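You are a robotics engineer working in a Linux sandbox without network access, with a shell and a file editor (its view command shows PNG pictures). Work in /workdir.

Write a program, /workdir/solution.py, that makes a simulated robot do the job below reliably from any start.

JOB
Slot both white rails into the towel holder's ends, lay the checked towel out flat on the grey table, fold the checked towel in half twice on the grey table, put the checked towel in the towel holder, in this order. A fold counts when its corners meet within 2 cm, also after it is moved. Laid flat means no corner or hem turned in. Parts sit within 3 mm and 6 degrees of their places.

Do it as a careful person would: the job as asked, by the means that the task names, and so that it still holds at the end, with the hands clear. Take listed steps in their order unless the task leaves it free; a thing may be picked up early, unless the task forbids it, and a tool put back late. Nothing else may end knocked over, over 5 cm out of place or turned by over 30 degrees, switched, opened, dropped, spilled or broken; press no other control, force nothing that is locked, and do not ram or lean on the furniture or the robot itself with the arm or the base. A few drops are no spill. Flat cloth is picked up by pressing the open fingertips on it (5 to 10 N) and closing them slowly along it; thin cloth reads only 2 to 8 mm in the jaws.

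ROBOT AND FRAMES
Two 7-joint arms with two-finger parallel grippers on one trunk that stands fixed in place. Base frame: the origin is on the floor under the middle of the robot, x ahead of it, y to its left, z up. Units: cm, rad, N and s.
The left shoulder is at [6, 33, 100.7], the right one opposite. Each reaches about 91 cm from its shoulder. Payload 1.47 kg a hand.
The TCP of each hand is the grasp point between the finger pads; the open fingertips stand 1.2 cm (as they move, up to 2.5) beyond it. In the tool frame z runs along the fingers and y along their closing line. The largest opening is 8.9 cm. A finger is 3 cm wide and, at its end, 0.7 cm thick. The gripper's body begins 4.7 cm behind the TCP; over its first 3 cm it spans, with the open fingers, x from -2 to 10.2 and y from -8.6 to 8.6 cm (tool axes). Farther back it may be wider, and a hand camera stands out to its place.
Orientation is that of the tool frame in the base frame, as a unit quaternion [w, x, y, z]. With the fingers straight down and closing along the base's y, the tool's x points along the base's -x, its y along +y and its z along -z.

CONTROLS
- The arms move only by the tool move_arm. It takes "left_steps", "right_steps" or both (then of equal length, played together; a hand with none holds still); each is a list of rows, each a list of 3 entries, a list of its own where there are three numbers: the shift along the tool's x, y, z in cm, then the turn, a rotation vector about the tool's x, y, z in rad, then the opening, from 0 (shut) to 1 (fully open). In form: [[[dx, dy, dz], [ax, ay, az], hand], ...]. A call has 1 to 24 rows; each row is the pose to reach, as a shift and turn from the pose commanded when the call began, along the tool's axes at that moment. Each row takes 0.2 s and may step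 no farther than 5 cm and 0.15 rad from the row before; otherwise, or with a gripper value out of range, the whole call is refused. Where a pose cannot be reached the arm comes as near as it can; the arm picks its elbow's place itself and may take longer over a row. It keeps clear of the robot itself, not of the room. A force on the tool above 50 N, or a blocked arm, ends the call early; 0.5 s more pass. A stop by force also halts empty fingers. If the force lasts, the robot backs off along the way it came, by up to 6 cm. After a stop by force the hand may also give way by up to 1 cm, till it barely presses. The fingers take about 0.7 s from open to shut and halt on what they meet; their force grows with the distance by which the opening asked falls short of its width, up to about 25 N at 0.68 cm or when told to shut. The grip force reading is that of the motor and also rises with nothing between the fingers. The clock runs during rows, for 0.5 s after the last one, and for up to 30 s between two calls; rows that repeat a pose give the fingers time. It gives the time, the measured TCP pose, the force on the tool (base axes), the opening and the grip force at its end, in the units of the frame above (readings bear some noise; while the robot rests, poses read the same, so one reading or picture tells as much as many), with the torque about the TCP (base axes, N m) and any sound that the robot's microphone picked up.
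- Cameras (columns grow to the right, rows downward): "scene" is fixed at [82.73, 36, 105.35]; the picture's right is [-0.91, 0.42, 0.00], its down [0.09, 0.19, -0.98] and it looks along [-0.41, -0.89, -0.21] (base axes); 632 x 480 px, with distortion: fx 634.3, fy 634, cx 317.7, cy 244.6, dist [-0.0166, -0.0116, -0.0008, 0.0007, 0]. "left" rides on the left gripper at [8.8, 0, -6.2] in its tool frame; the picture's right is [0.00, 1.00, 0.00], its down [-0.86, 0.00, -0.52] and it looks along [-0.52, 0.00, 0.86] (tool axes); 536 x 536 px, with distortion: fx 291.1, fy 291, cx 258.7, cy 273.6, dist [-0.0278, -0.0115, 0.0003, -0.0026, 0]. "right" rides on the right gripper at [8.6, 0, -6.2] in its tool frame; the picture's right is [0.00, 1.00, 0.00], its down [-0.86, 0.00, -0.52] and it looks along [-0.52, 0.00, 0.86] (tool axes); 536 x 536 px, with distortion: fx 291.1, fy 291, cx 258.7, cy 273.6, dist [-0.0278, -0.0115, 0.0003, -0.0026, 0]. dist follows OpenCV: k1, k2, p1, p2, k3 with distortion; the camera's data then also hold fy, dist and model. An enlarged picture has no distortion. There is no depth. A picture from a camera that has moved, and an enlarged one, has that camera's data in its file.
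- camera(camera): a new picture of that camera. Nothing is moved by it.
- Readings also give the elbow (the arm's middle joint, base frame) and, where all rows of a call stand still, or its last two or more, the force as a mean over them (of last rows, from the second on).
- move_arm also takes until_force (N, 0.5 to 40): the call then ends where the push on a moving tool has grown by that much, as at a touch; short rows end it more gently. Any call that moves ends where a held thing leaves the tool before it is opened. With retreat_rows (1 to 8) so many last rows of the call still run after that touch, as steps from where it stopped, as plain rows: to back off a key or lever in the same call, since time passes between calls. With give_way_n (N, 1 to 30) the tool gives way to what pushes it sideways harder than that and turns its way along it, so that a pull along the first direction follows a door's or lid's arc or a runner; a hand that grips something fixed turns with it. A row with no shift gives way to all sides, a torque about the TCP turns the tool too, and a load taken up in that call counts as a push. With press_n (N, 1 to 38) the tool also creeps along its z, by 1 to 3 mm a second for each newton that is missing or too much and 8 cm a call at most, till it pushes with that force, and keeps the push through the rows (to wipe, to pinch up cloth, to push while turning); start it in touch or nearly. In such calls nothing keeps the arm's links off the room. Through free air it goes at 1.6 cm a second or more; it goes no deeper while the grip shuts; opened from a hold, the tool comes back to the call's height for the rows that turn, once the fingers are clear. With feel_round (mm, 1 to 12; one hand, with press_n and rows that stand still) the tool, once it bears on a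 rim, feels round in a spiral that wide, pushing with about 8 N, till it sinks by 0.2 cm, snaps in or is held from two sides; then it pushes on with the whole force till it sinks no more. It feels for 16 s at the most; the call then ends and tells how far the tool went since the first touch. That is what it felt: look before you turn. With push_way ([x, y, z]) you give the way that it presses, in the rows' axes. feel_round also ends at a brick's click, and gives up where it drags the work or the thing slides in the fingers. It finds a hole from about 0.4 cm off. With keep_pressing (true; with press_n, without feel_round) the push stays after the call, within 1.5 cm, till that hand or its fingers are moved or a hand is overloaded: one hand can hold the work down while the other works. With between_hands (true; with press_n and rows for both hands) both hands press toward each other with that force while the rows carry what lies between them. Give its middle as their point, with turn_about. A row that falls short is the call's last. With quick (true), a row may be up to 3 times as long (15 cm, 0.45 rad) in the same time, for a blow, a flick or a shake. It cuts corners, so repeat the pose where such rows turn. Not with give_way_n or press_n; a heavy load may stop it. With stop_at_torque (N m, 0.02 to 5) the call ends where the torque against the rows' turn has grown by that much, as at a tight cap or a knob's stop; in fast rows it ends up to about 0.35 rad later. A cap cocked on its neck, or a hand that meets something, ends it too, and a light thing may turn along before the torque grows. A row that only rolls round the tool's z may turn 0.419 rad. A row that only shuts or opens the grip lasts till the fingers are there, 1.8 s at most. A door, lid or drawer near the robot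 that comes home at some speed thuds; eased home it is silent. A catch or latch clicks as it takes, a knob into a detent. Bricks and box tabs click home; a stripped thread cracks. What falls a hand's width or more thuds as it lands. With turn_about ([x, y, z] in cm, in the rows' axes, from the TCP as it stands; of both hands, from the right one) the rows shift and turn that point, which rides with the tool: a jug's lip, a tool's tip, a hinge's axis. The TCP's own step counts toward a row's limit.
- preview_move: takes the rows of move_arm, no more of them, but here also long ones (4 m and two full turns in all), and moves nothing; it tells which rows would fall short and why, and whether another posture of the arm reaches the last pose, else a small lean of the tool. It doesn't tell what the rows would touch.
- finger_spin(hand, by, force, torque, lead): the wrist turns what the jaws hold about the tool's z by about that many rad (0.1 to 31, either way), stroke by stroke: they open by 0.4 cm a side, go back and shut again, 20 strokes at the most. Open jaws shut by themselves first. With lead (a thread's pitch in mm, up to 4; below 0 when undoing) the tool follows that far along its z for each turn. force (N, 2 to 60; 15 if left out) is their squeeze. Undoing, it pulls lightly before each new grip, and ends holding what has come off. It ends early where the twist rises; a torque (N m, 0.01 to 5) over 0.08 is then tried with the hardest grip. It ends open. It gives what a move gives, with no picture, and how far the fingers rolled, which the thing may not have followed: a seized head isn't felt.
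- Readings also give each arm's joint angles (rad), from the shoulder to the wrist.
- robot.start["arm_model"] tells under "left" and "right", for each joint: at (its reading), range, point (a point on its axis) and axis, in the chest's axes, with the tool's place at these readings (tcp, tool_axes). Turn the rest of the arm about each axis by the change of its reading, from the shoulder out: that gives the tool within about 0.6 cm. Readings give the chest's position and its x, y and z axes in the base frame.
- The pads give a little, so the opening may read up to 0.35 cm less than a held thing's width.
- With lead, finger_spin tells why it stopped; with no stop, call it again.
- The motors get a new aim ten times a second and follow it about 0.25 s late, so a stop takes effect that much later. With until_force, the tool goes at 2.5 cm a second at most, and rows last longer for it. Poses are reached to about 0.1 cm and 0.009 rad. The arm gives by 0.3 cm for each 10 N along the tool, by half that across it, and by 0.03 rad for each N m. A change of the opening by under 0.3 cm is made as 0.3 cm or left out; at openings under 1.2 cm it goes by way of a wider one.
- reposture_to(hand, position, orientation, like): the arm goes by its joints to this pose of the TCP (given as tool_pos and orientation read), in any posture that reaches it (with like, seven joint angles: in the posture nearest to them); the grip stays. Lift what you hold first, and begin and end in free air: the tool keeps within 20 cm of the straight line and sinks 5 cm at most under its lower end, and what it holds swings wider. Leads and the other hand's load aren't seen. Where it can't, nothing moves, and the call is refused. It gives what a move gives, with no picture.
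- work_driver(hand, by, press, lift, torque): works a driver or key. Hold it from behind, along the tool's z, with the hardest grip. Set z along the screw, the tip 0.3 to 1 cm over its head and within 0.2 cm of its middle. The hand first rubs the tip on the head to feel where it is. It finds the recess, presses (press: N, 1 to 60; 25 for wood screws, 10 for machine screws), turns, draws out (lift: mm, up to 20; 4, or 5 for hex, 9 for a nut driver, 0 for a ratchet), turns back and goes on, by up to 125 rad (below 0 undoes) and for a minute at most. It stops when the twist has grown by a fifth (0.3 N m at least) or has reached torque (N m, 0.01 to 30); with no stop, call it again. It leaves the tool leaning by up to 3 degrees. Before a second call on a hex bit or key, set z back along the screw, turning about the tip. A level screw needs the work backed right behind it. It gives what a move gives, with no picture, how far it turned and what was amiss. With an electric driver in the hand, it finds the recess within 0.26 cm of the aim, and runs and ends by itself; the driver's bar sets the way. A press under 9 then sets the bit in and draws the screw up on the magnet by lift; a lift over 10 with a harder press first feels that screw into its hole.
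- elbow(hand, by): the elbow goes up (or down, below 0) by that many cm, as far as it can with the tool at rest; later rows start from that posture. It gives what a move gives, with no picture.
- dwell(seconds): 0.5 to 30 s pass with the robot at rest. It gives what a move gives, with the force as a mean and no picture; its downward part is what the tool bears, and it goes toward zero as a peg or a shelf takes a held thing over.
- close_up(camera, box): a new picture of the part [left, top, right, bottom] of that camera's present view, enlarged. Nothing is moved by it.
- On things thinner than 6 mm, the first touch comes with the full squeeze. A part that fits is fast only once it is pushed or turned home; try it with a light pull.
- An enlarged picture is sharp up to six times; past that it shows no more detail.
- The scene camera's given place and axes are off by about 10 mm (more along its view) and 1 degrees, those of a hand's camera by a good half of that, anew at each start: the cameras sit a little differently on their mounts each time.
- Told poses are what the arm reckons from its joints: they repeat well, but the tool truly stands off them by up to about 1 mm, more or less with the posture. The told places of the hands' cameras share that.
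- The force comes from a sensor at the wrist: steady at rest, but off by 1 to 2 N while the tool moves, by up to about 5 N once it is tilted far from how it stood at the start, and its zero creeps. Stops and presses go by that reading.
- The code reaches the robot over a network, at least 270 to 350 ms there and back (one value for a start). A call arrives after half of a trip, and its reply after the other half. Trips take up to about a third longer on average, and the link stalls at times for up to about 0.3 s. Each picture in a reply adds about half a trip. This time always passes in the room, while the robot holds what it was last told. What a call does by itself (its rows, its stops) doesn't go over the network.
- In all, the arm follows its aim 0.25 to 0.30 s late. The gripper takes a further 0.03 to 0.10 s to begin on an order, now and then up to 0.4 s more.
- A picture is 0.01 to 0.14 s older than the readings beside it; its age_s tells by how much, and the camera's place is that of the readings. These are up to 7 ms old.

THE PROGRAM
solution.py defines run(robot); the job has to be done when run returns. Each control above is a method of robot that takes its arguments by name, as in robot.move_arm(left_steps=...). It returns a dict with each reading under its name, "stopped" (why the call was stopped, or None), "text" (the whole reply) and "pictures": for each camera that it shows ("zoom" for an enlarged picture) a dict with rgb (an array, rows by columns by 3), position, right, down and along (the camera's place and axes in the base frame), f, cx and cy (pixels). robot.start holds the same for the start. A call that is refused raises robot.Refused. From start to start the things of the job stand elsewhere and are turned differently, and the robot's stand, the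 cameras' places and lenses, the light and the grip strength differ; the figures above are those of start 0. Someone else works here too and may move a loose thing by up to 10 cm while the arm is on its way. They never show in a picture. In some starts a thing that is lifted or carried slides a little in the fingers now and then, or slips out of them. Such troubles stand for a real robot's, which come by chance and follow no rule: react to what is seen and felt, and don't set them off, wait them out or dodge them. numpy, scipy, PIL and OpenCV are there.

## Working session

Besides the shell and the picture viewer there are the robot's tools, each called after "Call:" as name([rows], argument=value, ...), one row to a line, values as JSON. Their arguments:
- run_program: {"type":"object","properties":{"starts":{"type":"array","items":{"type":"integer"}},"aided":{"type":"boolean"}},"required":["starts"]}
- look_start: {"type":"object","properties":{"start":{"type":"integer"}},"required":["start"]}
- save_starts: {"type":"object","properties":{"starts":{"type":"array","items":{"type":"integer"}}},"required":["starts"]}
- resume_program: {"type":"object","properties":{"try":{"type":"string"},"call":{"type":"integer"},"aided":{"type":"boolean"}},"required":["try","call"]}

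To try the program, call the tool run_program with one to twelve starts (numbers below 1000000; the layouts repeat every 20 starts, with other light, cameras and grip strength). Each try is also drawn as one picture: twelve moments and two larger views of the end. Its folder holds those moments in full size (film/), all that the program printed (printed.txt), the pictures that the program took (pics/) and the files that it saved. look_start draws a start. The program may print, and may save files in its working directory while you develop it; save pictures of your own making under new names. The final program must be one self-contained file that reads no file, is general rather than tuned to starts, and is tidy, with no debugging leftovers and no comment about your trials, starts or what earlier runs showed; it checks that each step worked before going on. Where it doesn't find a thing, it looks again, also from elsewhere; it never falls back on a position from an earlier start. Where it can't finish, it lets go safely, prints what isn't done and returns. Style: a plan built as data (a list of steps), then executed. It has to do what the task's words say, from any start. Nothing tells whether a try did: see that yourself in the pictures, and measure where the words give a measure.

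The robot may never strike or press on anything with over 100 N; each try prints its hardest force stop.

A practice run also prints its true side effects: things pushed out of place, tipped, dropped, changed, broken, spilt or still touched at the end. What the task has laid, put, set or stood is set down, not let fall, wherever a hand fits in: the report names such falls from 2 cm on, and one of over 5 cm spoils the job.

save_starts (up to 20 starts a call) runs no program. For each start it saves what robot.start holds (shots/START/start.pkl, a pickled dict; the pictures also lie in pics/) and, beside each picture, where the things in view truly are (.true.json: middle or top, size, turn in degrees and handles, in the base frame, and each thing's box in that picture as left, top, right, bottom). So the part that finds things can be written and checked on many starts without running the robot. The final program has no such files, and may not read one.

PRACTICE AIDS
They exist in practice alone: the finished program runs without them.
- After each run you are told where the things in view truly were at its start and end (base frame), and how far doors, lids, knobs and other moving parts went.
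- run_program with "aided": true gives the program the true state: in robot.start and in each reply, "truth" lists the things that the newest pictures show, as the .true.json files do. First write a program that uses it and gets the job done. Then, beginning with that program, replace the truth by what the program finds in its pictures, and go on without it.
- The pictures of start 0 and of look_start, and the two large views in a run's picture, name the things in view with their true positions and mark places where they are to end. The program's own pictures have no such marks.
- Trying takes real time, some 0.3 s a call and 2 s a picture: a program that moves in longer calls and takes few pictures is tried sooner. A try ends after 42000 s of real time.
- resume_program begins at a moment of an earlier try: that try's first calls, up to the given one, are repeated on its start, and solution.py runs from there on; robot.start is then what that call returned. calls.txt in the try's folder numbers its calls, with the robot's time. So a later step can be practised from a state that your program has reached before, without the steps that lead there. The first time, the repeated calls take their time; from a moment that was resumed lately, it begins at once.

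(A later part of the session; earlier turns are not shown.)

```bash
cd /workdir && cat src/50_cloth.py src/60_towel.py
```

```text
# ---------------------------------------------------------------- seeing the towel and the free table

TOWEL_LENGTH, TOWEL_WIDTH = 46.5, 33.2
CLOTH_Z = TABLE_Z + 0.2
OUTLINE_STEP = 0.15
TRUE_CORNER = 1.5


def is_yellow(tones):
    return (tones[..., 1] > 0.38) & (tones[..., 1] > 1.9 * tones[..., 0])


def fit_line(points):
    """A point on the line through the points, its direction from the first to the last, and their scatter."""
    middle = points.mean(0)
    _, spread, ways = np.linalg.svd(points - middle, full_matrices=False)
    return middle, ways[0] * math.copysign(1.0, ways[0] @ (points[-1] - points[0])), spread[1] / math.sqrt(len(points))


def crossing(one, other):
    """Where two lines, each a point and a direction, meet."""
    return one[0] + one[1] * ((other[0] - one[0]) @ left_of(other[1])) / (one[1] @ left_of(other[1]) + 1e-9)


@dataclass
class Corner:
    """A pointed place of the towel's outline; its edges lead anticlockwise and clockwise from the tip.

    The lower the flaw, the more it looks like a true corner that lies flat.
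    """
    tip: np.ndarray
    edges: np.ndarray
    flaw: float

    @property
    def inward(self):
        return unit(self.edges.sum(0))


class Cloth:
    """The towel as one picture shows it, taken to lie at height z."""

    def __init__(self, view, near, z=CLOTH_Z):
        self.chart = chart = Chart(near, 42, 0.14)
        self.tones, seen = chart.draw(view, z)
        self.yellow = is_yellow(self.tones) & seen
        warmth = ndimage.gaussian_filter(self.tones[..., 0] + self.tones[..., 1], 0.7)
        striped = (warmth > 0.13) & (self.tones[..., 0] < 0.18) & chart.grown(self.yellow, 1.2) & seen
        mask = (striped | self.yellow) & (warmth > cv2.dilate(warmth, chart.disc(0.3)) / 2)
        patches = chart.patches(chart.tidy(mask, 0.55, 0.15), 25)
        if not patches:
            raise Trouble("the towel is not in sight")
        self.mask = ndimage.binary_fill_holes(patches[0])
        self.area = self.mask.sum() * chart.cell**2
        self.centre = chart.points[self.mask].mean(0)
        self.unseen = chart.grown(~seen, 0.8)
        self.whole = not (self.mask & self.unseen).any()
        self.outline = self._trace()

    def _trace(self):
        """Evenly spaced points round the towel, anticlockwise."""
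        contour = max(cv2.findContours(self.mask.astype(np.uint8), cv2.RETR_EXTERNAL, cv2.CHAIN_APPROX_NONE)[0], key=len)
        points = ndimage.gaussian_filter1d(self.chart.place(contour[:, 0]), 1.2, axis=0, mode="wrap")
        if cv2.contourArea(points.astype(np.float32), oriented=True) < 0:
            points = points[::-1]
        run = np.concatenate([[0], np.cumsum(np.linalg.norm(np.diff(points, axis=0), axis=1))])
        return np.stack([np.interp(np.arange(0, run[-1], OUTLINE_STEP), run, column) for column in points.T], axis=1)

    def at(self, layer, points):
        column, row = np.moveaxis(np.clip(self.chart.pixel(points).round().astype(int), 0, self.chart.size - 1), -1, 0)
        return layer[row, column]

    def corners(self):
        """The pointed places of the outline, the most corner-like first."""
        span = round(2.5 / OUTLINE_STEP)
        before, after = self.outline - np.roll(self.outline, span, 0), np.roll(self.outline, -span, 0) - self.outline
        turns = np.arctan2(before[:, 0] * after[:, 1] - before[:, 1] * after[:, 0], (before * after).sum(1))
        peaks = np.flatnonzero((turns > 0.7) & (turns == ndimage.maximum_filter1d(turns, 2 * span, mode="wrap")))
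        return sorted((self._corner(k) for k in peaks if not self.at(self.unseen, self.outline[k])),
                      key=lambda corner: corner.flaw)

    def _corner(self, index):
        """A true corner is square and sharp, and holds one plain, evenly lit check with a stripe on each side."""
        steps = np.arange(round(0.7 / OUTLINE_STEP), round(5.5 / OUTLINE_STEP))
        lines = [fit_line(self.outline.take(index + side * steps, axis=0, mode="wrap")) for side in (1, -1)]
        edges, tip = np.array([line[1] for line in lines]), self.outline[index]
        bluntness = np.linalg.norm(crossing(*lines) - tip)
        if bluntness < 1.2:
            tip = crossing(*lines)
        grid = tip + np.moveaxis(np.meshgrid(*[np.arange(1.2, 6.7, 0.2)] * 2, indexing="ij"), 0, -1) @ edges
        yellow, light = self.at(self.yellow, grid), self.at(self.tones[..., 2], grid)
        flaws = [abs(edges[0] @ edges[1]) / 0.4, max(line[2] for line in lines) / 0.3, bluntness / 1.5,
                 (1 - yellow[:12, :12].mean()) / 0.2, light[:12, :12].std() / 0.15,
                 yellow[12:, :12].mean(1).min(), yellow[:12, 12:].mean(0).min()]
        return Corner(tip, edges, float(np.linalg.norm(flaws)))

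    def tip_toward(self, way):
        """The end of the towel that reaches farthest this way, as a corner."""
        tip = self.outline[np.argmax(self.outline @ way)]
        for corner in self.corners():
            if corner.flaw < TRUE_CORNER and np.linalg.norm(corner.tip - tip) < 2:
                return corner
        around = self.chart.points[self.mask]
        inward = angle_of(around[np.linalg.norm(around - tip, axis=1) < 6].mean(0) - tip)
        return Corner(tip, np.array([heading(inward - PI / 4), heading(inward + PI / 4)]), 2.0)

    def quadrangle(self):
        """The corners of the four-sided figure that fits the outline, anticlockwise from the start of a long side.

        Also gives how far the outline strays from that figure.
        """
        corners = rectangle(*self.chart.box_round(self.mask))
        for _ in range(3):
            lines = []
            for start, end in zip(corners, np.roll(corners, -1, 0)):
                along = (self.outline - start) @ unit(end - start)
                aside = abs((self.outline - start) @ left_of(unit(end - start)))
                near = (along > 1.5) & (along < np.linalg.norm(end - start) - 1.5) & (aside < 4)
                if near.sum() < 10:
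                    return corners, math.inf
                lines.append(fit_line(self.outline[near]))
            corners = np.array([crossing(lines[k - 1], lines[k]) for k in range(4)])
        border = np.concatenate([np.linspace(start, end, 40) for start, end in zip(corners, np.roll(corners, -1, 0))])
        gaps = np.linalg.norm(border[:, None] - self.outline, axis=2)
        return corners, max(gaps.min(1).max(), gaps.min(0).max() - 0.3)


@dataclass
class Spot:
    """A place on the table with a direction that counts as ahead."""
    centre: np.ndarray
    angle: float

    def at(self, ahead, left=0.0):
        return self.centre + ahead * heading(self.angle) + left * left_of(heading(self.angle))

    def moved(self, ahead, left=0.0):
        return Spot(self.at(ahead, left), self.angle)

    def locate(self, point):
        """How far ahead and to the left a point lies."""
        offset = np.asarray(point)[:2] - self.centre
        return offset @ heading(self.angle), offset @ left_of(heading(self.angle))

    def border(self, behind, ahead, right, left):
        corners = [self.at(-behind, -right), self.at(ahead, -right), self.at(ahead, left), self.at(-behind, left)]
        return np.concatenate([np.linspace(corners[k - 1], corners[k], 24) for k in range(4)])


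class Table:
    """Where the table top is free, as far as it has been seen."""

    def __init__(self, views, near, holder):
        self.chart = chart = Chart(near, 52, 0.5)
        seen_at_all, taken = np.zeros((2, chart.size, chart.size), bool)
        edges = []
        for view in views:
            tones, seen = chart.draw(view)
            towel = chart.grown(chart.tidy(is_yellow(tones) & seen, 1.0, 0.5), 2.0)
            taken |= seen & ~towel & (np.linalg.norm(tones[..., :2], axis=-1) > 0.17)
            seen_at_all |= seen
            edges += self._edges(tones, seen & ~towel, near)
        if not edges:
            raise Trouble("the table's edge is not in sight")
        self.edge = max(edges)
        taken = chart.tidy(taken, 1.0, 1.0) | ~seen_at_all
        box = chart.fill(rectangle(holder.centre, holder.angle, *HOLDER_SIZE[:2]))
        brink = chart.points[..., 0] < self.edge
        tall = taken & seen_at_all & ~chart.grown(box, 6) & ~chart.grown(brink, 2)
        self._to = {"anything": self._distances(taken | box | brink), "low things": self._distances(tall | box),
                    "tall things": self._distances(tall)}

    def _edges(self, tones, seen, near):
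        """The x of every long, sharp step between the robot and the given place; the last is the table's edge."""
        steps = np.linalg.norm(tones[3:] - tones[:-3], axis=-1)
        steps = ndimage.maximum_filter1d(steps, 3, axis=0)
        usable = seen[3:] & seen[:-3] & (abs(self.chart.points[3:, :, 1] - near[1]) < 22)
        return [x for x, row, use in zip(self.chart.points[:, 0, 0], steps, usable)
                if x < near[0] - 10 and use.sum() > 50 and np.percentile(row[use], 35) > 0.12]

    def _distances(self, taken):
        return self.chart.cell * (ndimage.distance_transform_edt(~taken) - ndimage.distance_transform_edt(taken))

    def room(self, points, to="anything"):
        """How far the points are from things on the table; "anything" takes in the table's edge."""
        column, row = np.moveaxis(np.clip(self.chart.pixel(points).round().astype(int), 0, self.chart.size - 1), -1, 0)
        return self._to[to][row, column]

    def spots(self, turns, zones, spans):
        """Places for a piece of work, the best first, each well apart from the ones before.

        turns is the range of their direction, against the mean direction of the two arms. Each zone names what
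        to keep clear of, by how much, and how far the work extends behind, ahead, to the right and to the left.
        Each span names a point of the robot, a point ahead and to the left of the spot, and a range of distances.
        """
        centres = self.chart.points[::2, ::2].reshape(-1, 2)
        centres = centres[self.room(centres) > 8]
        natural = np.mean([np.arctan2(*(centres - SHOULDER[hand][:2]).T[::-1]) for hand in HANDS], axis=0)
        angles, costs = np.radians(np.arange(-60, 61, 4)), []
        for angle in angles:
            spot = Spot(np.zeros(2), angle)
            cost = 60 * excess(angle - natural, *turns)**2 + 3 * (angle - natural - np.mean(turns))**2
            for to, wanted, extent in zones:
                cost += 40 * np.maximum(1 - self.room(centres[:, None] + spot.border(*extent), to).min(1) / wanted, 0)**2
            for anchor, point, least, most in spans:
                cost += excess(np.linalg.norm(centres + spot.at(*point) - anchor[:2], axis=1), least, most)**2 / 6
            costs.append(cost)
        costs = np.array(costs)
        for _ in range(12):
            k, j = np.unravel_index(costs.argmin(), costs.shape)
            log("spot", centres[j], math.degrees(angles[k]), float(costs[k, j]), [float(self.room(Spot(centres[j], angles[k]).border(*extent), to).min()) for to, _, extent in zones], np.array([np.linalg.norm(Spot(centres[j], angles[k]).at(*point) - anchor[:2]) for anchor, point, _, _ in spans]).round())
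            yield Spot(centres[j], angles[k])
            costs[np.hypot(30 * (angles[:, None] - angles[k]), np.linalg.norm(centres - centres[j], axis=1)) < 4] = np.inf


# ---------------------------------------------------------------- spreading the towel

SIDE = {"left": 1, "right": -1}
PRESS = 7.0
CORNER_GAP = 4.2
HOVER_Z = TABLE_Z + 9
CORNER_DROP = 53.0
HANG_Z = TABLE_Z + 50
HEM_INSET, SIDE_INSET = 1.4, 3.0
CLOSEST_LOW, CLOSEST_HIGH = 22.0, 13.0
Needs = collections.namedtuple("Needs", "turns zones spans")
LANE = Needs((-0.05, 0.55), (("anything", 7, (24, 24, 17, 17)), ("tall things", 3, (9, 33, 21, 21))),
             ((SHOULDER["left"], (22, 12), 46, 74), (SHOULDER["right"], (22, -12), 46, 74)))


class TowelHands:
    """The ways in which the hands take cloth up and let it go."""

    def __init__(self, arms):
        self.arms = arms

    @staticmethod
    def pair(spot, half, z, turn, gap=0.0, lean=0.0):
        """Both hands side by side across a spot, their fingertips at height z and leant so far ahead."""
        return {hand: fingertips_at(hand, at_height(spot.at(0, SIDE[hand] * half), z), spot.angle + turn, gap,
                                    lean * heading(spot.angle)) for hand in HANDS}

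    def work_jaws(self, gaps, shifts, **options):
        """Takes the jaws through these openings; each hand's shift is shared out over the way from open to shut."""
        start = {hand: (self.arms.pos(hand), self.arms.axes(hand)) for hand in shifts}
        self.arms.play([{hand: (pos + at_height(shifts[hand], 0) * (gap - gaps[0]) / (gaps[-1] - gaps[0]), axes, gap)
                         for hand, (pos, axes) in start.items()} for gap in gaps], **options)

    def touch(self, places, gap, **descent):
        """Sets the open fingertips on the cloth. places maps hands to a point and a yaw."""
        def over(z):
            return {hand: fingertips_at(hand, at_height(point, z), yaw, gap) for hand, (point, yaw) in places.items()}

        self.arms.go(over(HOVER_Z), rest=1)
        self.arms.go(over(TABLE_Z + 0.4), step=1.2, **descent)

    def gather(self, hands, gap, shifts=None):
        """Presses the fingertips down and closes them along the cloth."""
        arms = self.arms
        self.work_jaws([gap, *np.linspace(gap, 1.4, 6), 0.0], shifts or dict.fromkeys(hands, (0, 0)), press_n=PRESS)
        log("pinch", [(hand, arms.fingertips(hand), arms.width(hand), arms.force(hand)[2], arms.here(hand).lean) for hand in hands])
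        if min(arms.width(hand) for hand in hands) < 0.17:
            self.release(hands, gap, shifts and {hand: -shift for hand, shift in shifts.items()})
            raise Missed("a pinch caught too little cloth")
        arms.holding |= set(hands)

    def pinch(self, places, gap, shifts=None, **descent):
        self.touch(places, gap, **descent)
        self.gather(list(places), gap, shifts)

    def move(self, *legs, **options):
        """Moves with cloth in the jaws, and makes sure that it is still there."""
        whole_way = self.arms.go(*legs, **options)
        log("  moved", self.arms.readings["t"], [(hand, self.arms.fingertips(hand), self.arms.width(hand)) for hand in sorted(self.arms.holding)])
        if any(self.arms.width(hand) < 0.07 for hand in self.arms.holding):
            raise Slipped("the towel has left the jaws")
        return whole_way

    def release(self, hands, gap=CORNER_GAP, shifts=None, **options):
        self.arms.holding -= set(hands)
        self.work_jaws([0.0, *np.linspace(1.5, gap, 4), gap], shifts or dict.fromkeys(hands, (0, 0)), **options)
        self.raise_hands(hands)

    def raise_hands(self, hands, z=HOVER_Z + 6):
        arms = self.arms
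        arms.go({hand: arms.shifted(hand, np.array([0, 0, max(0.0, z - arms.fingertips(hand)[2])])) for hand in hands})

    def span(self):
< truncated lines 289-291 >
...z, widest):
        """Draws the hands apart till the cloth between them pulls; gives half of a span that is just short of that."""
        self.move(self.pair(spot, widest, z, PI), step=0.5, until_force=4)
        log("taut", self.span(), self.arms.force("left"), self.arms.force("right"))
        return self.span() / 2 - 0.5

    def shake(self, way):
        """Shakes the hanging towel this way and back, so that corners caught in its folds fall out."""
        start = {hand: (self.arms.pos(hand), self.arms.axes(hand)) for hand in self.arms.holding}
        truth('scene')
        self.arms.play([{hand: (pos + at_height(swing * way, 0), axes, 0.0) for hand, (pos, axes) in start.items()}
                        for swing in (10, 0) * 4 + (0,) * 6], quick=True)
        truth('scene')


class Spreader(TowelHands):
    """Finds the towel, opens it out and lays it flat."""

    def __init__(self, arms, eye):
        super().__init__(arms)
        self.eye = eye
        self.holder = self.table = self.lane = self.where = self.trail = self.tail = self.cloth = None
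        self.strung_out = False

    def survey(self, holder):
        """Finds the towel and the free part of the table, and chooses the lane in which it is to lie."""
        middle = np.array([52.0, holder.centre[1] + 40])
        views = [self.eye.look(middle + [0, aside], 55) for aside in (-10, 14)]
        self.holder, self.table = holder, Table(views, middle, holder)
        self.lane = next(self.table.spots(*LANE))
        self.where = self.lane.centre

    def observe(self, distance=46, z=CLOTH_Z):
        """The whole towel as seen from above; it is looked for all round where it was last."""
        self.arms.go({"left": PARKED["left"]})
        others = [self.lane.centre, self.holder.centre[:2], self.lane.at(-10, 25), self.lane.at(20), self.lane.at(-20)]
        for _ in range(8):
            try:
                view = self.eye.look(self.where, distance)
                cloth = Cloth(view, self.where, z)
                dump("cloth", (view, self.where))
            except Trouble:
                if not others:
                    raise
                self.where, distance = others.pop(0), 55
                continue
            self.where = cloth.centre
            if cloth.whole:
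                self.cloth = cloth
                log("cloth", cloth.centre, cloth.area, [round(c.flaw, 1) for c in cloth.corners()[:4]])
                return cloth
            distance = min(distance + 5, 58)
        raise Trouble("the towel could not be brought into view")

    def glance(self, point):
        """The towel near a point, seen from the right while the left hand holds it."""
        self.arms.go({"right": fingertips_at("right", at_height(point + [0, -2], TABLE_Z + 22), PI / 2, FULL_GAP)}, rest=1)
        view = self.eye.snap()
        dump("cloth", (view, point))
        return Cloth(view, point)

    def corner_grips(self, hand, corner, depth):
        """The ways to pinch a corner, each a cost, a point and a yaw. The jaws close along an edge, as the weave runs."""
        for (along, across), half_turns in itertools.product((corner.edges, corner.edges[::-1]), (0, 1)):
            point = corner.tip + depth * (SIDE_INSET * along + HEM_INSET * across)
            yaw = nearest_turn(angle_of(along) - PI / 2 + half_turns * PI, easy_yaw(hand, point), 2 * PI)
            aim = fingertips_at(hand, at_height(point, TABLE_Z), yaw, CORNER_GAP)
            tight = 1 - self.table.room(Spot(point, yaw).border(10.5, 4, 7.5, 7.5), "tall things").min()
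            far = stretch(hand, aim.pos, orientation(yaw, aim.lean)) - WRIST_RANGE
            yield (0.15 * (yaw - easy_yaw(hand, point))**2 + 1.5 * np.linalg.norm(aim.lean)**2 + max(tight, 0) +
                   max(far, 0) + max(2 - self.table.room(point), 0)), point, yaw

    def pinch_corner(self, hand, corners, look_again):
        """Pinches the handiest of the corners; after a miss it looks again and reaches deeper."""
        for depth in (1.1, 1.4, 1.7):
            _, point, yaw = min(((2 * corner.flaw + cost, point, yaw) for corner in corners or look_again()
                                 for cost, point, yaw in self.corner_grips(hand, corner, depth)), key=lambda way: way[0])
            with contextlib.suppress(Missed):
                return self.pinch({hand: (point, yaw)}, CORNER_GAP)
            corners = None
        raise Trouble("the towel's corner cannot be pinched")

    def tips(self, hand, point, z):
        return {hand: fingertips_at(hand, at_height(point, z), self.lane.angle + PI, 0.0)}

    def nearest(self, ahead, half, least):
        """The place along the lane, no nearer than ahead, that keeps both hands so far from their shoulders."""
        while any(np.linalg.norm(self.lane.at(ahead, SIDE[hand] * half) - SHOULDER[hand][:2]) < least for hand in HANDS):
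            ahead += 1
        return ahead

    def fetch(self, cloth):
        """Brings a towel that has fallen in or by the holder back to the lane."""
        arms = self.arms
        points, depth = cloth.chart.points[cloth.mask], ndimage.distance_transform_edt(cloth.mask)[cloth.mask]
        to_rim = abs((abs(self.holder.to_local(at_height(points, TABLE_Z))[:, :2]) - HOLDER_SIZE[:2] / 2).max(1))
        point = points[np.argmax(np.minimum(depth * cloth.chart.cell, 4) + np.minimum(to_rim, 8))]
        self.pinch({"right": (point, closing_yaw("right", point, heading(self.holder.angle)))}, 6.0, until_force=5)
        self.move({"right": arms.shifted("right", np.array([0, 0, 45]))}, self.tips("right", self.lane.at(12, -5), TABLE_Z + 45), step=3)
        self.put_down()

    def heap_corners(self):
        """The corners of the towel as it lies. If it has been strung out, the end that hung lowest is a true one."""
        cloth = self.observe()
        if (abs(self.holder.to_local(at_height(cloth.centre, TABLE_Z))[:2]) < HOLDER_SIZE[:2] / 2 + 6).all():
            self.fetch(cloth)
            cloth = self.observe()
        self.arms.go({"right": PARKED["right"]})
        corners, tail = cloth.corners(), cloth.tip_toward(-heading(self.lane.angle))
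        return corners + [replace(tail, flaw=min(tail.flaw, 1.0) if self.strung_out else 9.0)]

    def find_tail(self):
        self.tail = self.glance(self.trail.at(-29)).tip_toward(-heading(self.trail.angle))
        log("tail", self.tail.tip, self.tail.flaw, np.linalg.norm(self.tail.tip - self.trail.centre))
        truth()
        return [self.tail]

    def hang_by_corner(self):
        """Hangs the towel from a corner, and lowers it so that the opposite corner brushes along the table."""
        self.pinch_corner("left", None, self.heap_corners)
        self.strung_out = False
        self.trail = line = Spot(self.lane.at(-9, -3), self.lane.angle + 1.1).moved(26)
        self.move({"left": self.arms.shifted("left", np.array([0, 0, 12]))},
                  self.tips("left", line.at(-39), TABLE_Z + CORNER_DROP + 3), step=3, rest=1)
        self.shake(-outward("left", line.at(-39)))
        self.move(self.tips("left", line.at(-37), TABLE_Z + CORNER_DROP), self.tips("left", line.at(-22), TABLE_Z + CORNER_DROP - 6),
                  self.tips("left", line.centre, TABLE_Z + 28), step=2.5)
        if np.linalg.norm(self.find_tail()[0].tip - line.centre) < 21:
            raise Trouble("the towel does not hang to its full length")

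    def stretch_diagonal(self):
        """Takes the opposite corner too, and stretches the towel so that the other two corners hang apart."""
        spot = self.lane.moved(self.nearest(-21, 11, CLOSEST_LOW) + 15)
        self.pinch_corner("right", [self.tail], self.find_tail)
        self.move({"right": self.arms.shifted("right", np.array([0, 0, 8]))}, self.pair(spot, 18, TABLE_Z + 32, PI), step=3)
        half = self.tauten(spot, TABLE_Z + 32, 26)
        self.move(self.pair(spot.moved(9), half, TABLE_Z + 30, PI), step=2, rest=3)
        self.move(self.pair(spot.moved(7), half, TABLE_Z + 27, PI), self.pair(spot.moved(-3), half, TABLE_Z + 22, PI),
                  self.pair(spot.moved(-14), half, TABLE_Z + 11, PI), step=2.5)
        self.move(self.tips("right", spot.at(-15, -11), TABLE_Z + 2), step=2.5)
        self.release(["right"])
        self.where = spot.at(3, half - 16)

    def next_corners(self):
        cloth = self.glance(self.where)
        corners = [corner for corner in cloth.corners() if np.linalg.norm(corner.tip - self.where) < 10]
        truth()
        log("next corner", [(c.tip, c.flaw) for c in cloth.corners()[:3]], self.where)
        if not corners:
            raise Trouble("no corner lies beside the held one")
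        return corners

    def lay_roughly(self):
        """Takes the corner next to the left hand's, and lays the towel down so that its other end lies open."""
        self.pinch_corner("right", None, self.next_corners)
        self.move({"right": self.arms.shifted("right", np.array([0, 0, 10]))}, self.pair(self.lane.moved(-5), 10.5, TABLE_Z + 22, PI), step=3)
        self.lay_back(self.hang_by_hem(10.5))

    def hang_by_hem(self, half):
        """Lifts the towel clear by both hands, stretches it and shakes it out; gives half the hands' span."""
        spot = self.lane.moved(-8)
        self.move(self.pair(spot, half, HANG_Z, PI), step=3)
        half = self.tauten(spot, HANG_Z, 14.5)
        self.move(self.pair(spot, half, HANG_Z, PI))
        self.shake(-heading(spot.angle))
        return half

    def lay_back(self, half):
        """Lays the hanging towel down toward the robot; what does not fit in the lane piles up at its near end."""
        lane = self.lane
        start = max(ahead for ahead in range(-20, 27) if all(
            np.linalg.norm(lane.at(ahead, SIDE[hand] * half) - SHOULDER[hand][:2]) < 78 for hand in HANDS))
        run = min(start - 21 - self.nearest(-26, half, CLOSEST_LOW), 36.5)
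        path = [(start - 1, 46.5), (start - 15, 38.5), (start - 15 - run, 38.5 - run), (start - 15 - run + min(36.5 - run, 6), 2)]
        self.move(self.pair(lane.moved(start), half, HANG_Z, PI), step=2.5, rest=3)
        truth('scene')
        self.move(*[self.pair(lane.moved(ahead), half, TABLE_Z + height, PI) for ahead, height in path], step=2.5)
        self.release(HANDS)
        self.where = lane.at(start - 12 - run / 2)

    def lay_away(self, half):
        """Lays the hanging towel down away from the robot, in the direction in which the held hem points."""
        start = self.nearest(-32, half, CLOSEST_HIGH)
        end = max(start + 51, 22)

        def along(*path):
            return [self.pair(self.lane.moved(ahead), half, TABLE_Z + height, PI) for ahead, height in path]

        self.move(*along((start, HANG_Z - TABLE_Z)), step=2, rest=3)
        truth('scene')
        self.move(*along((start + 2, 46.5), (start + 12, 41), (end - 4, 2.5)), step=2.5)
        self.move(*along((end, 0.6)), step=1.2)
        self.release(HANDS, shifts={hand: SIDE[hand] * CORNER_GAP / 2 * left_of(heading(self.lane.angle)) for hand in HANDS})
        self.where = self.lane.at(end - 22)

    def relay(self, cloth):
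        """Lifts the towel by its far end. If that is an open hem it is laid out; else it is turned end for end."""
        corners = {hand: cloth.tip_toward(heading(self.lane.angle + SIDE[hand] * PI / 4)) for hand in HANDS}
        across = corners["left"].tip - corners["right"].tip
        spot = Spot((corners["left"].tip + corners["right"].tip) / 2, angle_of(across) - PI / 2)
        if np.linalg.norm(across) < 25 or math.cos(spot.angle - self.lane.angle) < 0.8:
            raise Trouble("the towel's far end does not lie open")
        edges = {hand: corners[hand].edges[::-SIDE[hand]] for hand in HANDS}
        is_hem = np.linalg.norm(across) < TOWEL_WIDTH + 1.5 and all(
            corners[hand].flaw < TRUE_CORNER and abs(edges[hand][0] @ unit(across)) > 0.85 for hand in HANDS)
        log("far end", is_hem, np.linalg.norm(across), [(c.tip, c.flaw) for c in corners.values()])
        places, shifts = {}, {}
        for hand in HANDS:
            hem, side = edges[hand] if is_hem else (-SIDE[hand] * unit(across), -heading(spot.angle))
            point = corners[hand].tip + (SIDE_INSET * hem + HEM_INSET * side if is_hem else 4 * corners[hand].inward)
            places[hand], shifts[hand] = (point, angle_of(hem) - SIDE[hand] * PI / 2), is_hem * CORNER_GAP / 2 * hem
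        self.arms.go(self.pair(spot, np.linalg.norm(across) / 2, HOVER_Z + 12, PI, CORNER_GAP))
        self.pinch(places, CORNER_GAP, shifts=shifts)
        half = min(self.span() / 2, 11)
        self.move(self.pair(spot.moved(-5), half, TABLE_Z + 12, PI), step=3)
        (self.lay_away if is_hem else self.lay_back)(self.hang_by_hem(half))

    def is_flat(self, cloth):
        corners, stray = cloth.quadrangle()
        sides = np.linalg.norm(corners - np.roll(corners, -1, 0), axis=1)
        log("flat?", sides, stray, cloth.area / (TOWEL_LENGTH * TOWEL_WIDTH), corners.ravel())
        return stray < 1.1 and (abs(sides - [TOWEL_LENGTH, TOWEL_WIDTH] * 2) < [1.3, 2.2] * 2).all()

    def lay_flat(self):
        """Lays the towel down again and again, till it is seen to be flat."""
        for _ in range(6):
            cloth = self.observe()
            truth()
            if self.is_flat(cloth):
                return
            with contextlib.suppress(Missed):
                self.relay(cloth)
        raise Trouble("the towel does not come to lie flat")

    def string_out(self, hand):
        """Lays the towel that hangs from this hand along the lane, so that its lowest end lies open."""
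        start = self.nearest(-27, 0, CLOSEST_LOW)
        end = max(ahead for ahead in range(-20, 21) if np.linalg.norm(self.lane.at(ahead) - SHOULDER[hand][:2]) < 82)
        self.move(self.tips(hand, self.lane.at(start), TABLE_Z + CORNER_DROP + 3), step=3, rest=3)
        self.move(*[self.tips(hand, self.lane.at(ahead), TABLE_Z + height)
                    for ahead, height in ((start + 2, CORNER_DROP), (start + 17, CORNER_DROP - 7), (end, 2.5))], step=2.5)
        self.strung_out = True

    def put_down(self):
        """Frees the hands. If one still holds the towel, it first sets it down in the lane."""
        arms = self.arms
        keepers = [hand for hand in HANDS if hand in arms.holding and arms.width(hand) > 0.07][:1]
        arms.holding = set(keepers)
        others = [hand for hand in HANDS if hand not in keepers]
        self.release(others)
        arms.go({hand: PARKED[hand] for hand in others})
        self.where = self.lane.centre
        for hand in keepers:
            tips = arms.fingertips(hand)
            with contextlib.suppress(Slipped):
                if tips[2] < TABLE_Z + 15 and self.table.room(tips) > 0:
                    self.move({hand: arms.shifted(hand, np.array([0, 0, TABLE_Z + 2.5 - tips[2]]))}, step=2.5)
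                else:
                    self.string_out(hand)
            self.release([hand])
```

```bash
cd /workdir && cat src/00_head.py src/10_arms.py src/20_view.py
```

```text
"""Slot two rails into a towel holder, spread a towel, fold it twice and lay it in the holder.

Lengths are in cm, angles in rad, forces in N; places are in the robot's base frame.
"""
import collections
import contextlib
import itertools
import math
from dataclasses import dataclass, replace
from functools import partial
from typing import Callable

import cv2
import numpy as np
from scipy import ndimage, optimize
from scipy.spatial.transform import Rotation

PI = math.pi
HANDS = ("left", "right")
TABLE_Z = 74.0


class Trouble(Exception):
    """A step did not go as planned."""


class Slipped(Trouble):
    """A hand has lost what it held."""


class Missed(Trouble):
    """The jaws have shut without what they were to take."""


class OutOfReach(Trouble):
    """An arm has stopped short of its pose."""


def unit(v):
    v = np.asarray(v, float)
    return v / np.linalg.norm(v)


def heading(angle):
    return np.array([math.cos(angle), math.sin(angle)])


def angle_of(v):
    return math.atan2(v[1], v[0])


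def left_of(v):
    return np.array([-v[1], v[0]])


def at_height(xy, z):
    xy = np.asarray(xy, float)[..., :2]
    return np.concatenate([xy, np.full(xy.shape[:-1] + (1,), float(z))], axis=-1)


def nearest_turn(angle, near, period=PI):
    """The angle, give or take whole periods, that lies closest to near."""
    return angle + period * round((near - angle) / period)


def excess(value, least, most):
    """How far a value lies outside a range."""
    return abs(value - np.clip(value, least, most))


def rectangle(centre, angle, length, width):
    along = heading(angle)
    signs = np.array([[1, 1], [-1, 1], [-1, -1], [1, -1]]) / 2
    return np.asarray(centre)[:2] + signs[:, :1] * length * along + signs[:, 1:] * width * left_of(along)


# ---------------------------------------------------------------- arms

SHOULDER = {"left": np.array([6.0, 33.0, 100.7]), "right": np.array([6.0, -33.0, 100.7])}
WRIST_BACK, WRIST_ASIDE, WRIST_RANGE = 24.68, 7.6, 63.8
FULL_GAP, FINGER_WIDTH = 8.89, 3.0
ROWS_PER_CALL = 24
ROW_TURN = 0.135


def orientation(yaw, lean=(0.0, 0.0)):
    """Tool axes with the fingers down, turned by yaw and then leant toward the given (x, y).

    At yaw 0 the jaws close along y and the camera is on the robot's side.
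    """
    tip = Rotation.from_rotvec([lean[1], -lean[0], 0.0])
    return (tip * Rotation.from_euler("z", yaw)).as_matrix() @ np.diag([-1.0, 1.0, -1.0])


def outward(hand, pos):
    return unit(np.asarray(pos)[:2] - SHOULDER[hand][:2])


def easy_yaw(hand, pos):
    """The yaw in the middle of the wrist's range."""
    return angle_of(outward(hand, pos)) + PI


def closing_yaw(hand, pos, line):
    """The easier of the two yaws that close the jaws along this line."""
    return nearest_turn(angle_of(line) - PI / 2, easy_yaw(hand, pos))


def stretch(hand, pos, axes):
    """How far the wrist is from the shoulder in this pose."""
    span = np.asarray(pos) - WRIST_BACK * axes[:, 2] - SHOULDER[hand]
    along = span @ axes[:, 2]
    return math.hypot(along, math.sqrt(max(span @ span - along**2, 0.0)) - WRIST_ASIDE)


def lean_to_reach(hand, pos, lean=(0.0, 0.0), way=None, limit=WRIST_RANGE):
    """The given lean, with as little added along way (default: outward) as brings pos into reach."""
    out = outward(hand, pos)
    way = out if way is None else unit(way) * math.copysign(1.0, np.dot(way, out))
    lean = np.asarray(lean, float)
    amounts = np.arange(0.0, 1.8, 0.01)
    spans = []
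    for amount in amounts:
        spans.append(stretch(hand, pos, orientation(0.0, lean + amount * way)))
        if spans[-1] <= limit:
            break
    return lean + amounts[int(np.argmin(spans))] * way


def tip_length(gap):
    """How far the fingertips stand beyond the TCP at this opening."""
    return 2.5 - 0.0155 * gap**2


@dataclass
class Aim:
    """Where a hand is to go. A yaw or gap of None stays as it is."""
    pos: np.ndarray
    yaw: float = None
    gap: float = None
    lean: tuple = (0.0, 0.0)

    @classmethod
    def of(cls, pos, axes):
        fingers = axes[:, 2]
        sideways = np.linalg.norm(fingers[:2])
        lean = fingers[:2] * math.atan2(sideways, -fingers[2]) / max(sideways, 1e-9)
        turn = orientation(0.0, lean).T @ axes
        return cls(pos, -math.atan2(turn[1, 0], turn[0, 0]), None, lean)


def fingertips_at(hand, point, yaw, gap=None, lean=(0.0, 0.0)):
    """The pose that has the fingertips over this point, with their lowest edge at its height.

    Near the table the hand leans for reach across its closing line, so that both fingers stay level.
    """
    pos, length = np.asarray(point, float) + [0, 0, 2.5], tip_length(gap or 0.0)
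    low = point[2] < TABLE_Z + 10 and abs(heading(yaw) @ outward(hand, pos)) > 0.5
    for _ in range(3):
        full_lean = lean_to_reach(hand, pos, lean, heading(yaw) if low else None)
        axes = orientation(yaw, full_lean)
        pos = point - length * axes[:, 2] + [0, 0, FINGER_WIDTH / 2 * abs(axes[2, 0])]
    return Aim(pos, yaw, gap, full_lean)


PARKED = {"left": Aim(np.array([28.0, 38.0, 108.0]), PI, FULL_GAP),
          "right": Aim(np.array([30.0, -55.0, 108.0]), PI, FULL_GAP)}


class Arms:
    """Moves the hands along straight legs and keeps their latest readings."""

    def __init__(self, robot):
        self.robot = robot
        self.readings = dict(robot.start)
        self.gap = {hand: self.width(hand) for hand in HANDS}
        self.holding = set()

    def call(self, control, **arguments):
        try:
            reply = getattr(self.robot, control)(**arguments)
        except self.robot.Refused as refusal:
            raise Trouble(f"{control} was refused: {refusal}") from refusal
        if control != "preview_move":
            self.readings.update(reply)
        return reply

    def pos(self, hand):
        return np.array(self.readings[hand + "_tool_pos"], float)

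    def axes(self, hand):
        w, x, y, z = self.readings[hand + "_orientation"]
        return Rotation.from_quat([x, y, z, w]).as_matrix()

    def width(self, hand):
        return self.readings[hand + "_gripper_width"]

    def force(self, hand):
        return np.array(self.readings[hand + "_wrist_force"], float)

    def here(self, hand):
        """The present pose as an Aim."""
        aim = Aim.of(self.pos(hand), self.axes(hand))
        roll = self.readings[hand + "_joint angles"][6] * (1 if hand == "left" else -1)
        return replace(aim, yaw=nearest_turn(aim.yaw, easy_yaw(hand, aim.pos) + roll, 2 * PI), gap=self.gap[hand])

    def _frames(self, legs, step):
        """Poses, one for each row, that lead through the legs; a leg maps hands to Aims."""
        last = {hand: self.here(hand) for leg in legs for hand in leg}
        frames = []
        for leg in legs:
            goal = dict(last)
            for hand, aim in leg.items():
                pos = np.asarray(aim.pos, float)
                yaw = last[hand].yaw if aim.yaw is None else aim.yaw
                goal[hand] = Aim(pos, nearest_turn(yaw, easy_yaw(hand, pos), 2 * PI),
                                 last[hand].gap if aim.gap is None else aim.gap, lean_to_reach(hand, pos, aim.lean))
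            count = max(max(np.linalg.norm(goal[hand].pos - last[hand].pos) / step,
                            math.hypot(goal[hand].yaw - last[hand].yaw,
                                       np.linalg.norm(goal[hand].lean - last[hand].lean)) / ROW_TURN, 1)
                        for hand in goal)
            while True:
                part = [{hand: self._between(hand, last[hand], goal[hand], share) for hand in goal}
                        for share in np.linspace(0, 1, math.ceil(count) + 1)]
                turns = [Rotation.from_matrix(a[hand][1].T @ b[hand][1]).magnitude()
                         for a, b in zip(part, part[1:]) for hand in goal]
                if max(turns) <= ROW_TURN or count > 150:
                    break
                count *= 1.15
            frames += part[1:]
            last = goal
        return frames

    @staticmethod
    def _between(hand, start, end, share):
        pos = start.pos + share * (end.pos - start.pos)
        lean = lean_to_reach(hand, pos, start.lean + share * (end.lean - start.lean), limit=WRIST_RANGE + 0.7)
        return pos, orientation(start.yaw + share * (end.yaw - start.yaw), lean), end.gap

    def _rows(self, frames):
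        rows = {}
        for hand in frames[0]:
            pos, axes = self.pos(hand), self.axes(hand)
            rows[hand + "_steps"] = [
                [(axes.T @ (p - pos)).tolist(), Rotation.from_matrix(axes.T @ r).as_rotvec().tolist(),
                 float(np.clip(gap / FULL_GAP, 0, 1))] for p, r, gap in (frame[hand] for frame in frames)]
        return rows

    def play(self, frames, **options):
        """Runs the frames. True if they all ran, False if a touch that was asked for ended them."""
        while frames:
            part, frames = frames[:ROWS_PER_CALL], frames[ROWS_PER_CALL:]
            reply = self.call("move_arm", **self._rows(part), **options)
            self.gap.update({hand: frame[2] for hand, frame in part[-1].items()})
            stopped = reply["stopped"]
            if stopped and "left the tool" in stopped:
                if any(f"{hand} hand" in stopped for hand in self.holding):
                    raise Slipped(stopped)
                away = [sum(np.linalg.norm(f[hand][0] - self.pos(hand)) +
                            10 * np.linalg.norm(f[hand][1] - self.axes(hand)) for hand in f) for f in part]
                frames = part[int(np.argmin(away)):] + frames
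            elif stopped and "until_force" in options and "limit" not in stopped:
                return False
            elif stopped:
                raise Trouble(stopped)
            elif "out of reach" in reply["text"]:
                if any(np.linalg.norm(f[0] - self.pos(hand)) > 1.0 for hand, f in part[-1].items()):
                    raise OutOfReach(next(line for line in reply["text"].splitlines() if "out of reach" in line))
        return True

    def go(self, *legs, step=4.5, rest=0, **options):
        """Moves through the legs, at most step a row, then rests for so many rows."""
        frames = self._frames(legs, step)
        return self.play(frames + frames[-1:] * rest, **options)

    def can_go(self, *legs):
        frames = self._frames(legs, 4.5)
        keep = np.unique(np.linspace(0, len(frames) - 1, ROWS_PER_CALL).round().astype(int))
        return "every row is in reach" in self.call("preview_move", **self._rows([frames[i] for i in keep]))

    def shifted(self, hand, shift, gap=None):
        here = self.here(hand)
        return replace(here, pos=here.pos + shift, gap=gap)

    def fingertips(self, hand):
        return self.pos(hand) + tip_length(self.width(hand)) * self.axes(hand)[:, 2]


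# ---------------------------------------------------------------- pictures

LENS = np.array([8.6, 0.0, -6.4])
CLEAR_TILT = 0.27
CLEAR_WAY = np.array([-math.sin(CLEAR_TILT), 0.0, math.cos(CLEAR_TILT)])


def tone(colours):
    red, green, blue = np.moveaxis(np.log(colours + 4.0), -1, 0)
    return np.stack([red - green, green - blue, green], axis=-1)


class View:
    """A picture of a hand camera. mount (a turn and a shift in the camera's axes) corrects its stated place."""

    def __init__(self, picture, mount, hand_open=True):
        self.hand_open = hand_open
        self.rgb = np.asarray(picture["rgb"])
        self.mount = mount
        self.stated_place = np.array(picture["position"], float)
        self.stated_axes = np.array([picture["right"], picture["down"], picture["along"]], float).T
        self.focal = np.array([picture["f"], picture.get("fy", picture["f"])], float)
        self.middle = np.array([picture["cx"], picture["cy"]], float)
        self.dist = np.array(picture.get("dist", np.zeros(5)), float)
        tones = tone(self.rgb[:int(self.middle[1]):4, ::4].astype(np.float32)).reshape(-1, 3)
        pale = tones[(tones[:, 0] < 0.13) & (abs(tones[:, 1] - 0.1) < 0.17) & (tones[:, 2] > 4.4)]
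        self.table_tone = np.median(pale if len(pale) else tones, axis=0)

    def pose(self, mount=None):
        mount = self.mount if mount is None else mount
        return (self.stated_place + self.stated_axes @ mount[3:],
                self.stated_axes @ Rotation.from_rotvec(mount[:3]).as_matrix())

    def project(self, points, mount=None):
        place, axes = self.pose(mount)
        local = (points - place) @ axes
        x, y = np.moveaxis(np.clip(local[..., :2] / np.maximum(local[..., 2:], 1e-3), -1.3, 1.3), -1, 0)
        k1, k2, p1, p2, k3 = self.dist
        r2 = x * x + y * y
        scale = 1 + r2 * (k1 + r2 * (k2 + r2 * k3))
        bent = np.stack([x * scale + 2 * p1 * x * y + p2 * (r2 + 2 * x * x),
                         y * scale + p1 * (r2 + 2 * y * y) + 2 * p2 * x * y], axis=-1)
        return bent * self.focal + self.middle

    def clear(self, pixels):
        """Which pixels lie inside the picture and beside the hand."""
        height, width = self.rgb.shape[:2]
        x, y = np.moveaxis((pixels - self.middle) / self.focal, -1, 0)
        inside = (pixels > 2).all(-1) & (pixels[..., 0] < width - 3) & (pixels[..., 1] < height - 3)
        beside = abs(x) < 0.27 if self.hand_open else (abs(x) < 0.14) | (abs(x) > 0.42)
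        return inside & ((y < 0.13) | (beside & (y < 0.62)))

    def colours(self, pixels):
        pixels = pixels.astype(np.float32)
        return cv2.remap(self.rgb.astype(np.float32), pixels[..., 0], pixels[..., 1], cv2.INTER_LINEAR,
                         borderMode=cv2.BORDER_REPLICATE)

    def tones(self, points):
        """Redness, yellowness and lightness against the table at a grid of points, and which are in view."""
        pixels = self.project(points)
        return tone(self.colours(pixels)) - self.table_tone, self.clear(pixels)


class Eye:
    """The right hand's camera."""

    def __init__(self, arms):
        self.arms = arms
        self.mount = np.zeros(6)

    def snap(self):
        picture = self.arms.call("camera", camera="right")["pictures"]["right"]
        return View(picture, self.mount, self.arms.width("right") > 8)

    @staticmethod
    def aim_at(target, distance, yaw):
        """A pose that has the target amid the clear part of the picture, as steeply as the arm can."""
        for slant in np.arange(0.0, 1.0, 0.05):
            lean = -CLEAR_TILT * heading(yaw) + slant * outward("right", target)
            axes = orientation(yaw, lean)
            pos = np.asarray(target) - axes @ (distance * CLEAR_WAY + LENS)
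            if stretch("right", pos, axes) <= WRIST_RANGE:
                break
        return Aim(pos, yaw, FULL_GAP, lean)

    def look(self, target, distance, yaw=PI / 2):
        """A picture of the target, from as near to the chosen pose as the arm comes."""
        with contextlib.suppress(OutOfReach):
            self.arms.go({"right": self.aim_at(at_height(target, TABLE_Z), distance, yaw)}, rest=1)
        return self.snap()


class Chart:
    """A square grid over the table, for pictures redrawn as if from straight above. Rows run along x."""

    def __init__(self, centre, half, cell):
        self.cell = cell
        self.origin = np.asarray(centre, float)[:2] - half
        self.size = int(2 * half / cell) + 1
        self.points = self.origin + cell * np.moveaxis(np.indices((self.size, self.size)), 0, -1)

    def draw(self, view, z=TABLE_Z):
        return view.tones(at_height(self.points, z))

    def place(self, pixels):
        """Table coordinates of OpenCV points."""
        return self.origin + self.cell * np.asarray(pixels, float)[..., ::-1]

    def pixel(self, points):
        return ((np.asarray(points, float)[..., :2] - self.origin) / self.cell)[..., ::-1]

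    def disc(self, radius):
        size = 2 * max(1, round(radius / self.cell)) + 1
        return cv2.getStructuringElement(cv2.MORPH_ELLIPSE, (size, size))

    def tidy(self, mask, close, clean):
        """The mask with gaps up to one radius closed and specks up to the other removed."""
        mask = cv2.morphologyEx(mask.astype(np.uint8), cv2.MORPH_CLOSE, self.disc(close))
        return cv2.morphologyEx(mask, cv2.MORPH_OPEN, self.disc(clean)) > 0

    def grown(self, mask, radius):
        return cv2.dilate(mask.astype(np.uint8), self.disc(radius)) > 0

    def patches(self, mask, least_area):
        """The connected parts of a mask, largest first."""
        labels, count = ndimage.label(mask)
        areas = np.bincount(labels.ravel(), minlength=count + 1)[1:] * self.cell**2
        return [labels == k + 1 for k in np.argsort(-areas) if areas[k] >= least_area]

    def box_round(self, mask):
        """Centre, direction of the long side, length and width of the least rectangle round a mask."""
        corners = cv2.boxPoints(cv2.minAreaRect(self.points[mask].astype(np.float32))).astype(float)
        short, long = sorted([corners[1] - corners[0], corners[2] - corners[1]], key=np.linalg.norm)
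        return corners.mean(0), angle_of(long), np.linalg.norm(long), np.linalg.norm(short)

    def fill(self, polygon):
        mask = np.zeros((self.size, self.size), np.uint8)
        cv2.fillPoly(mask, [np.int32(np.round(self.pixel(polygon) * 16))], 1, shift=4)
        return mask > 0
```

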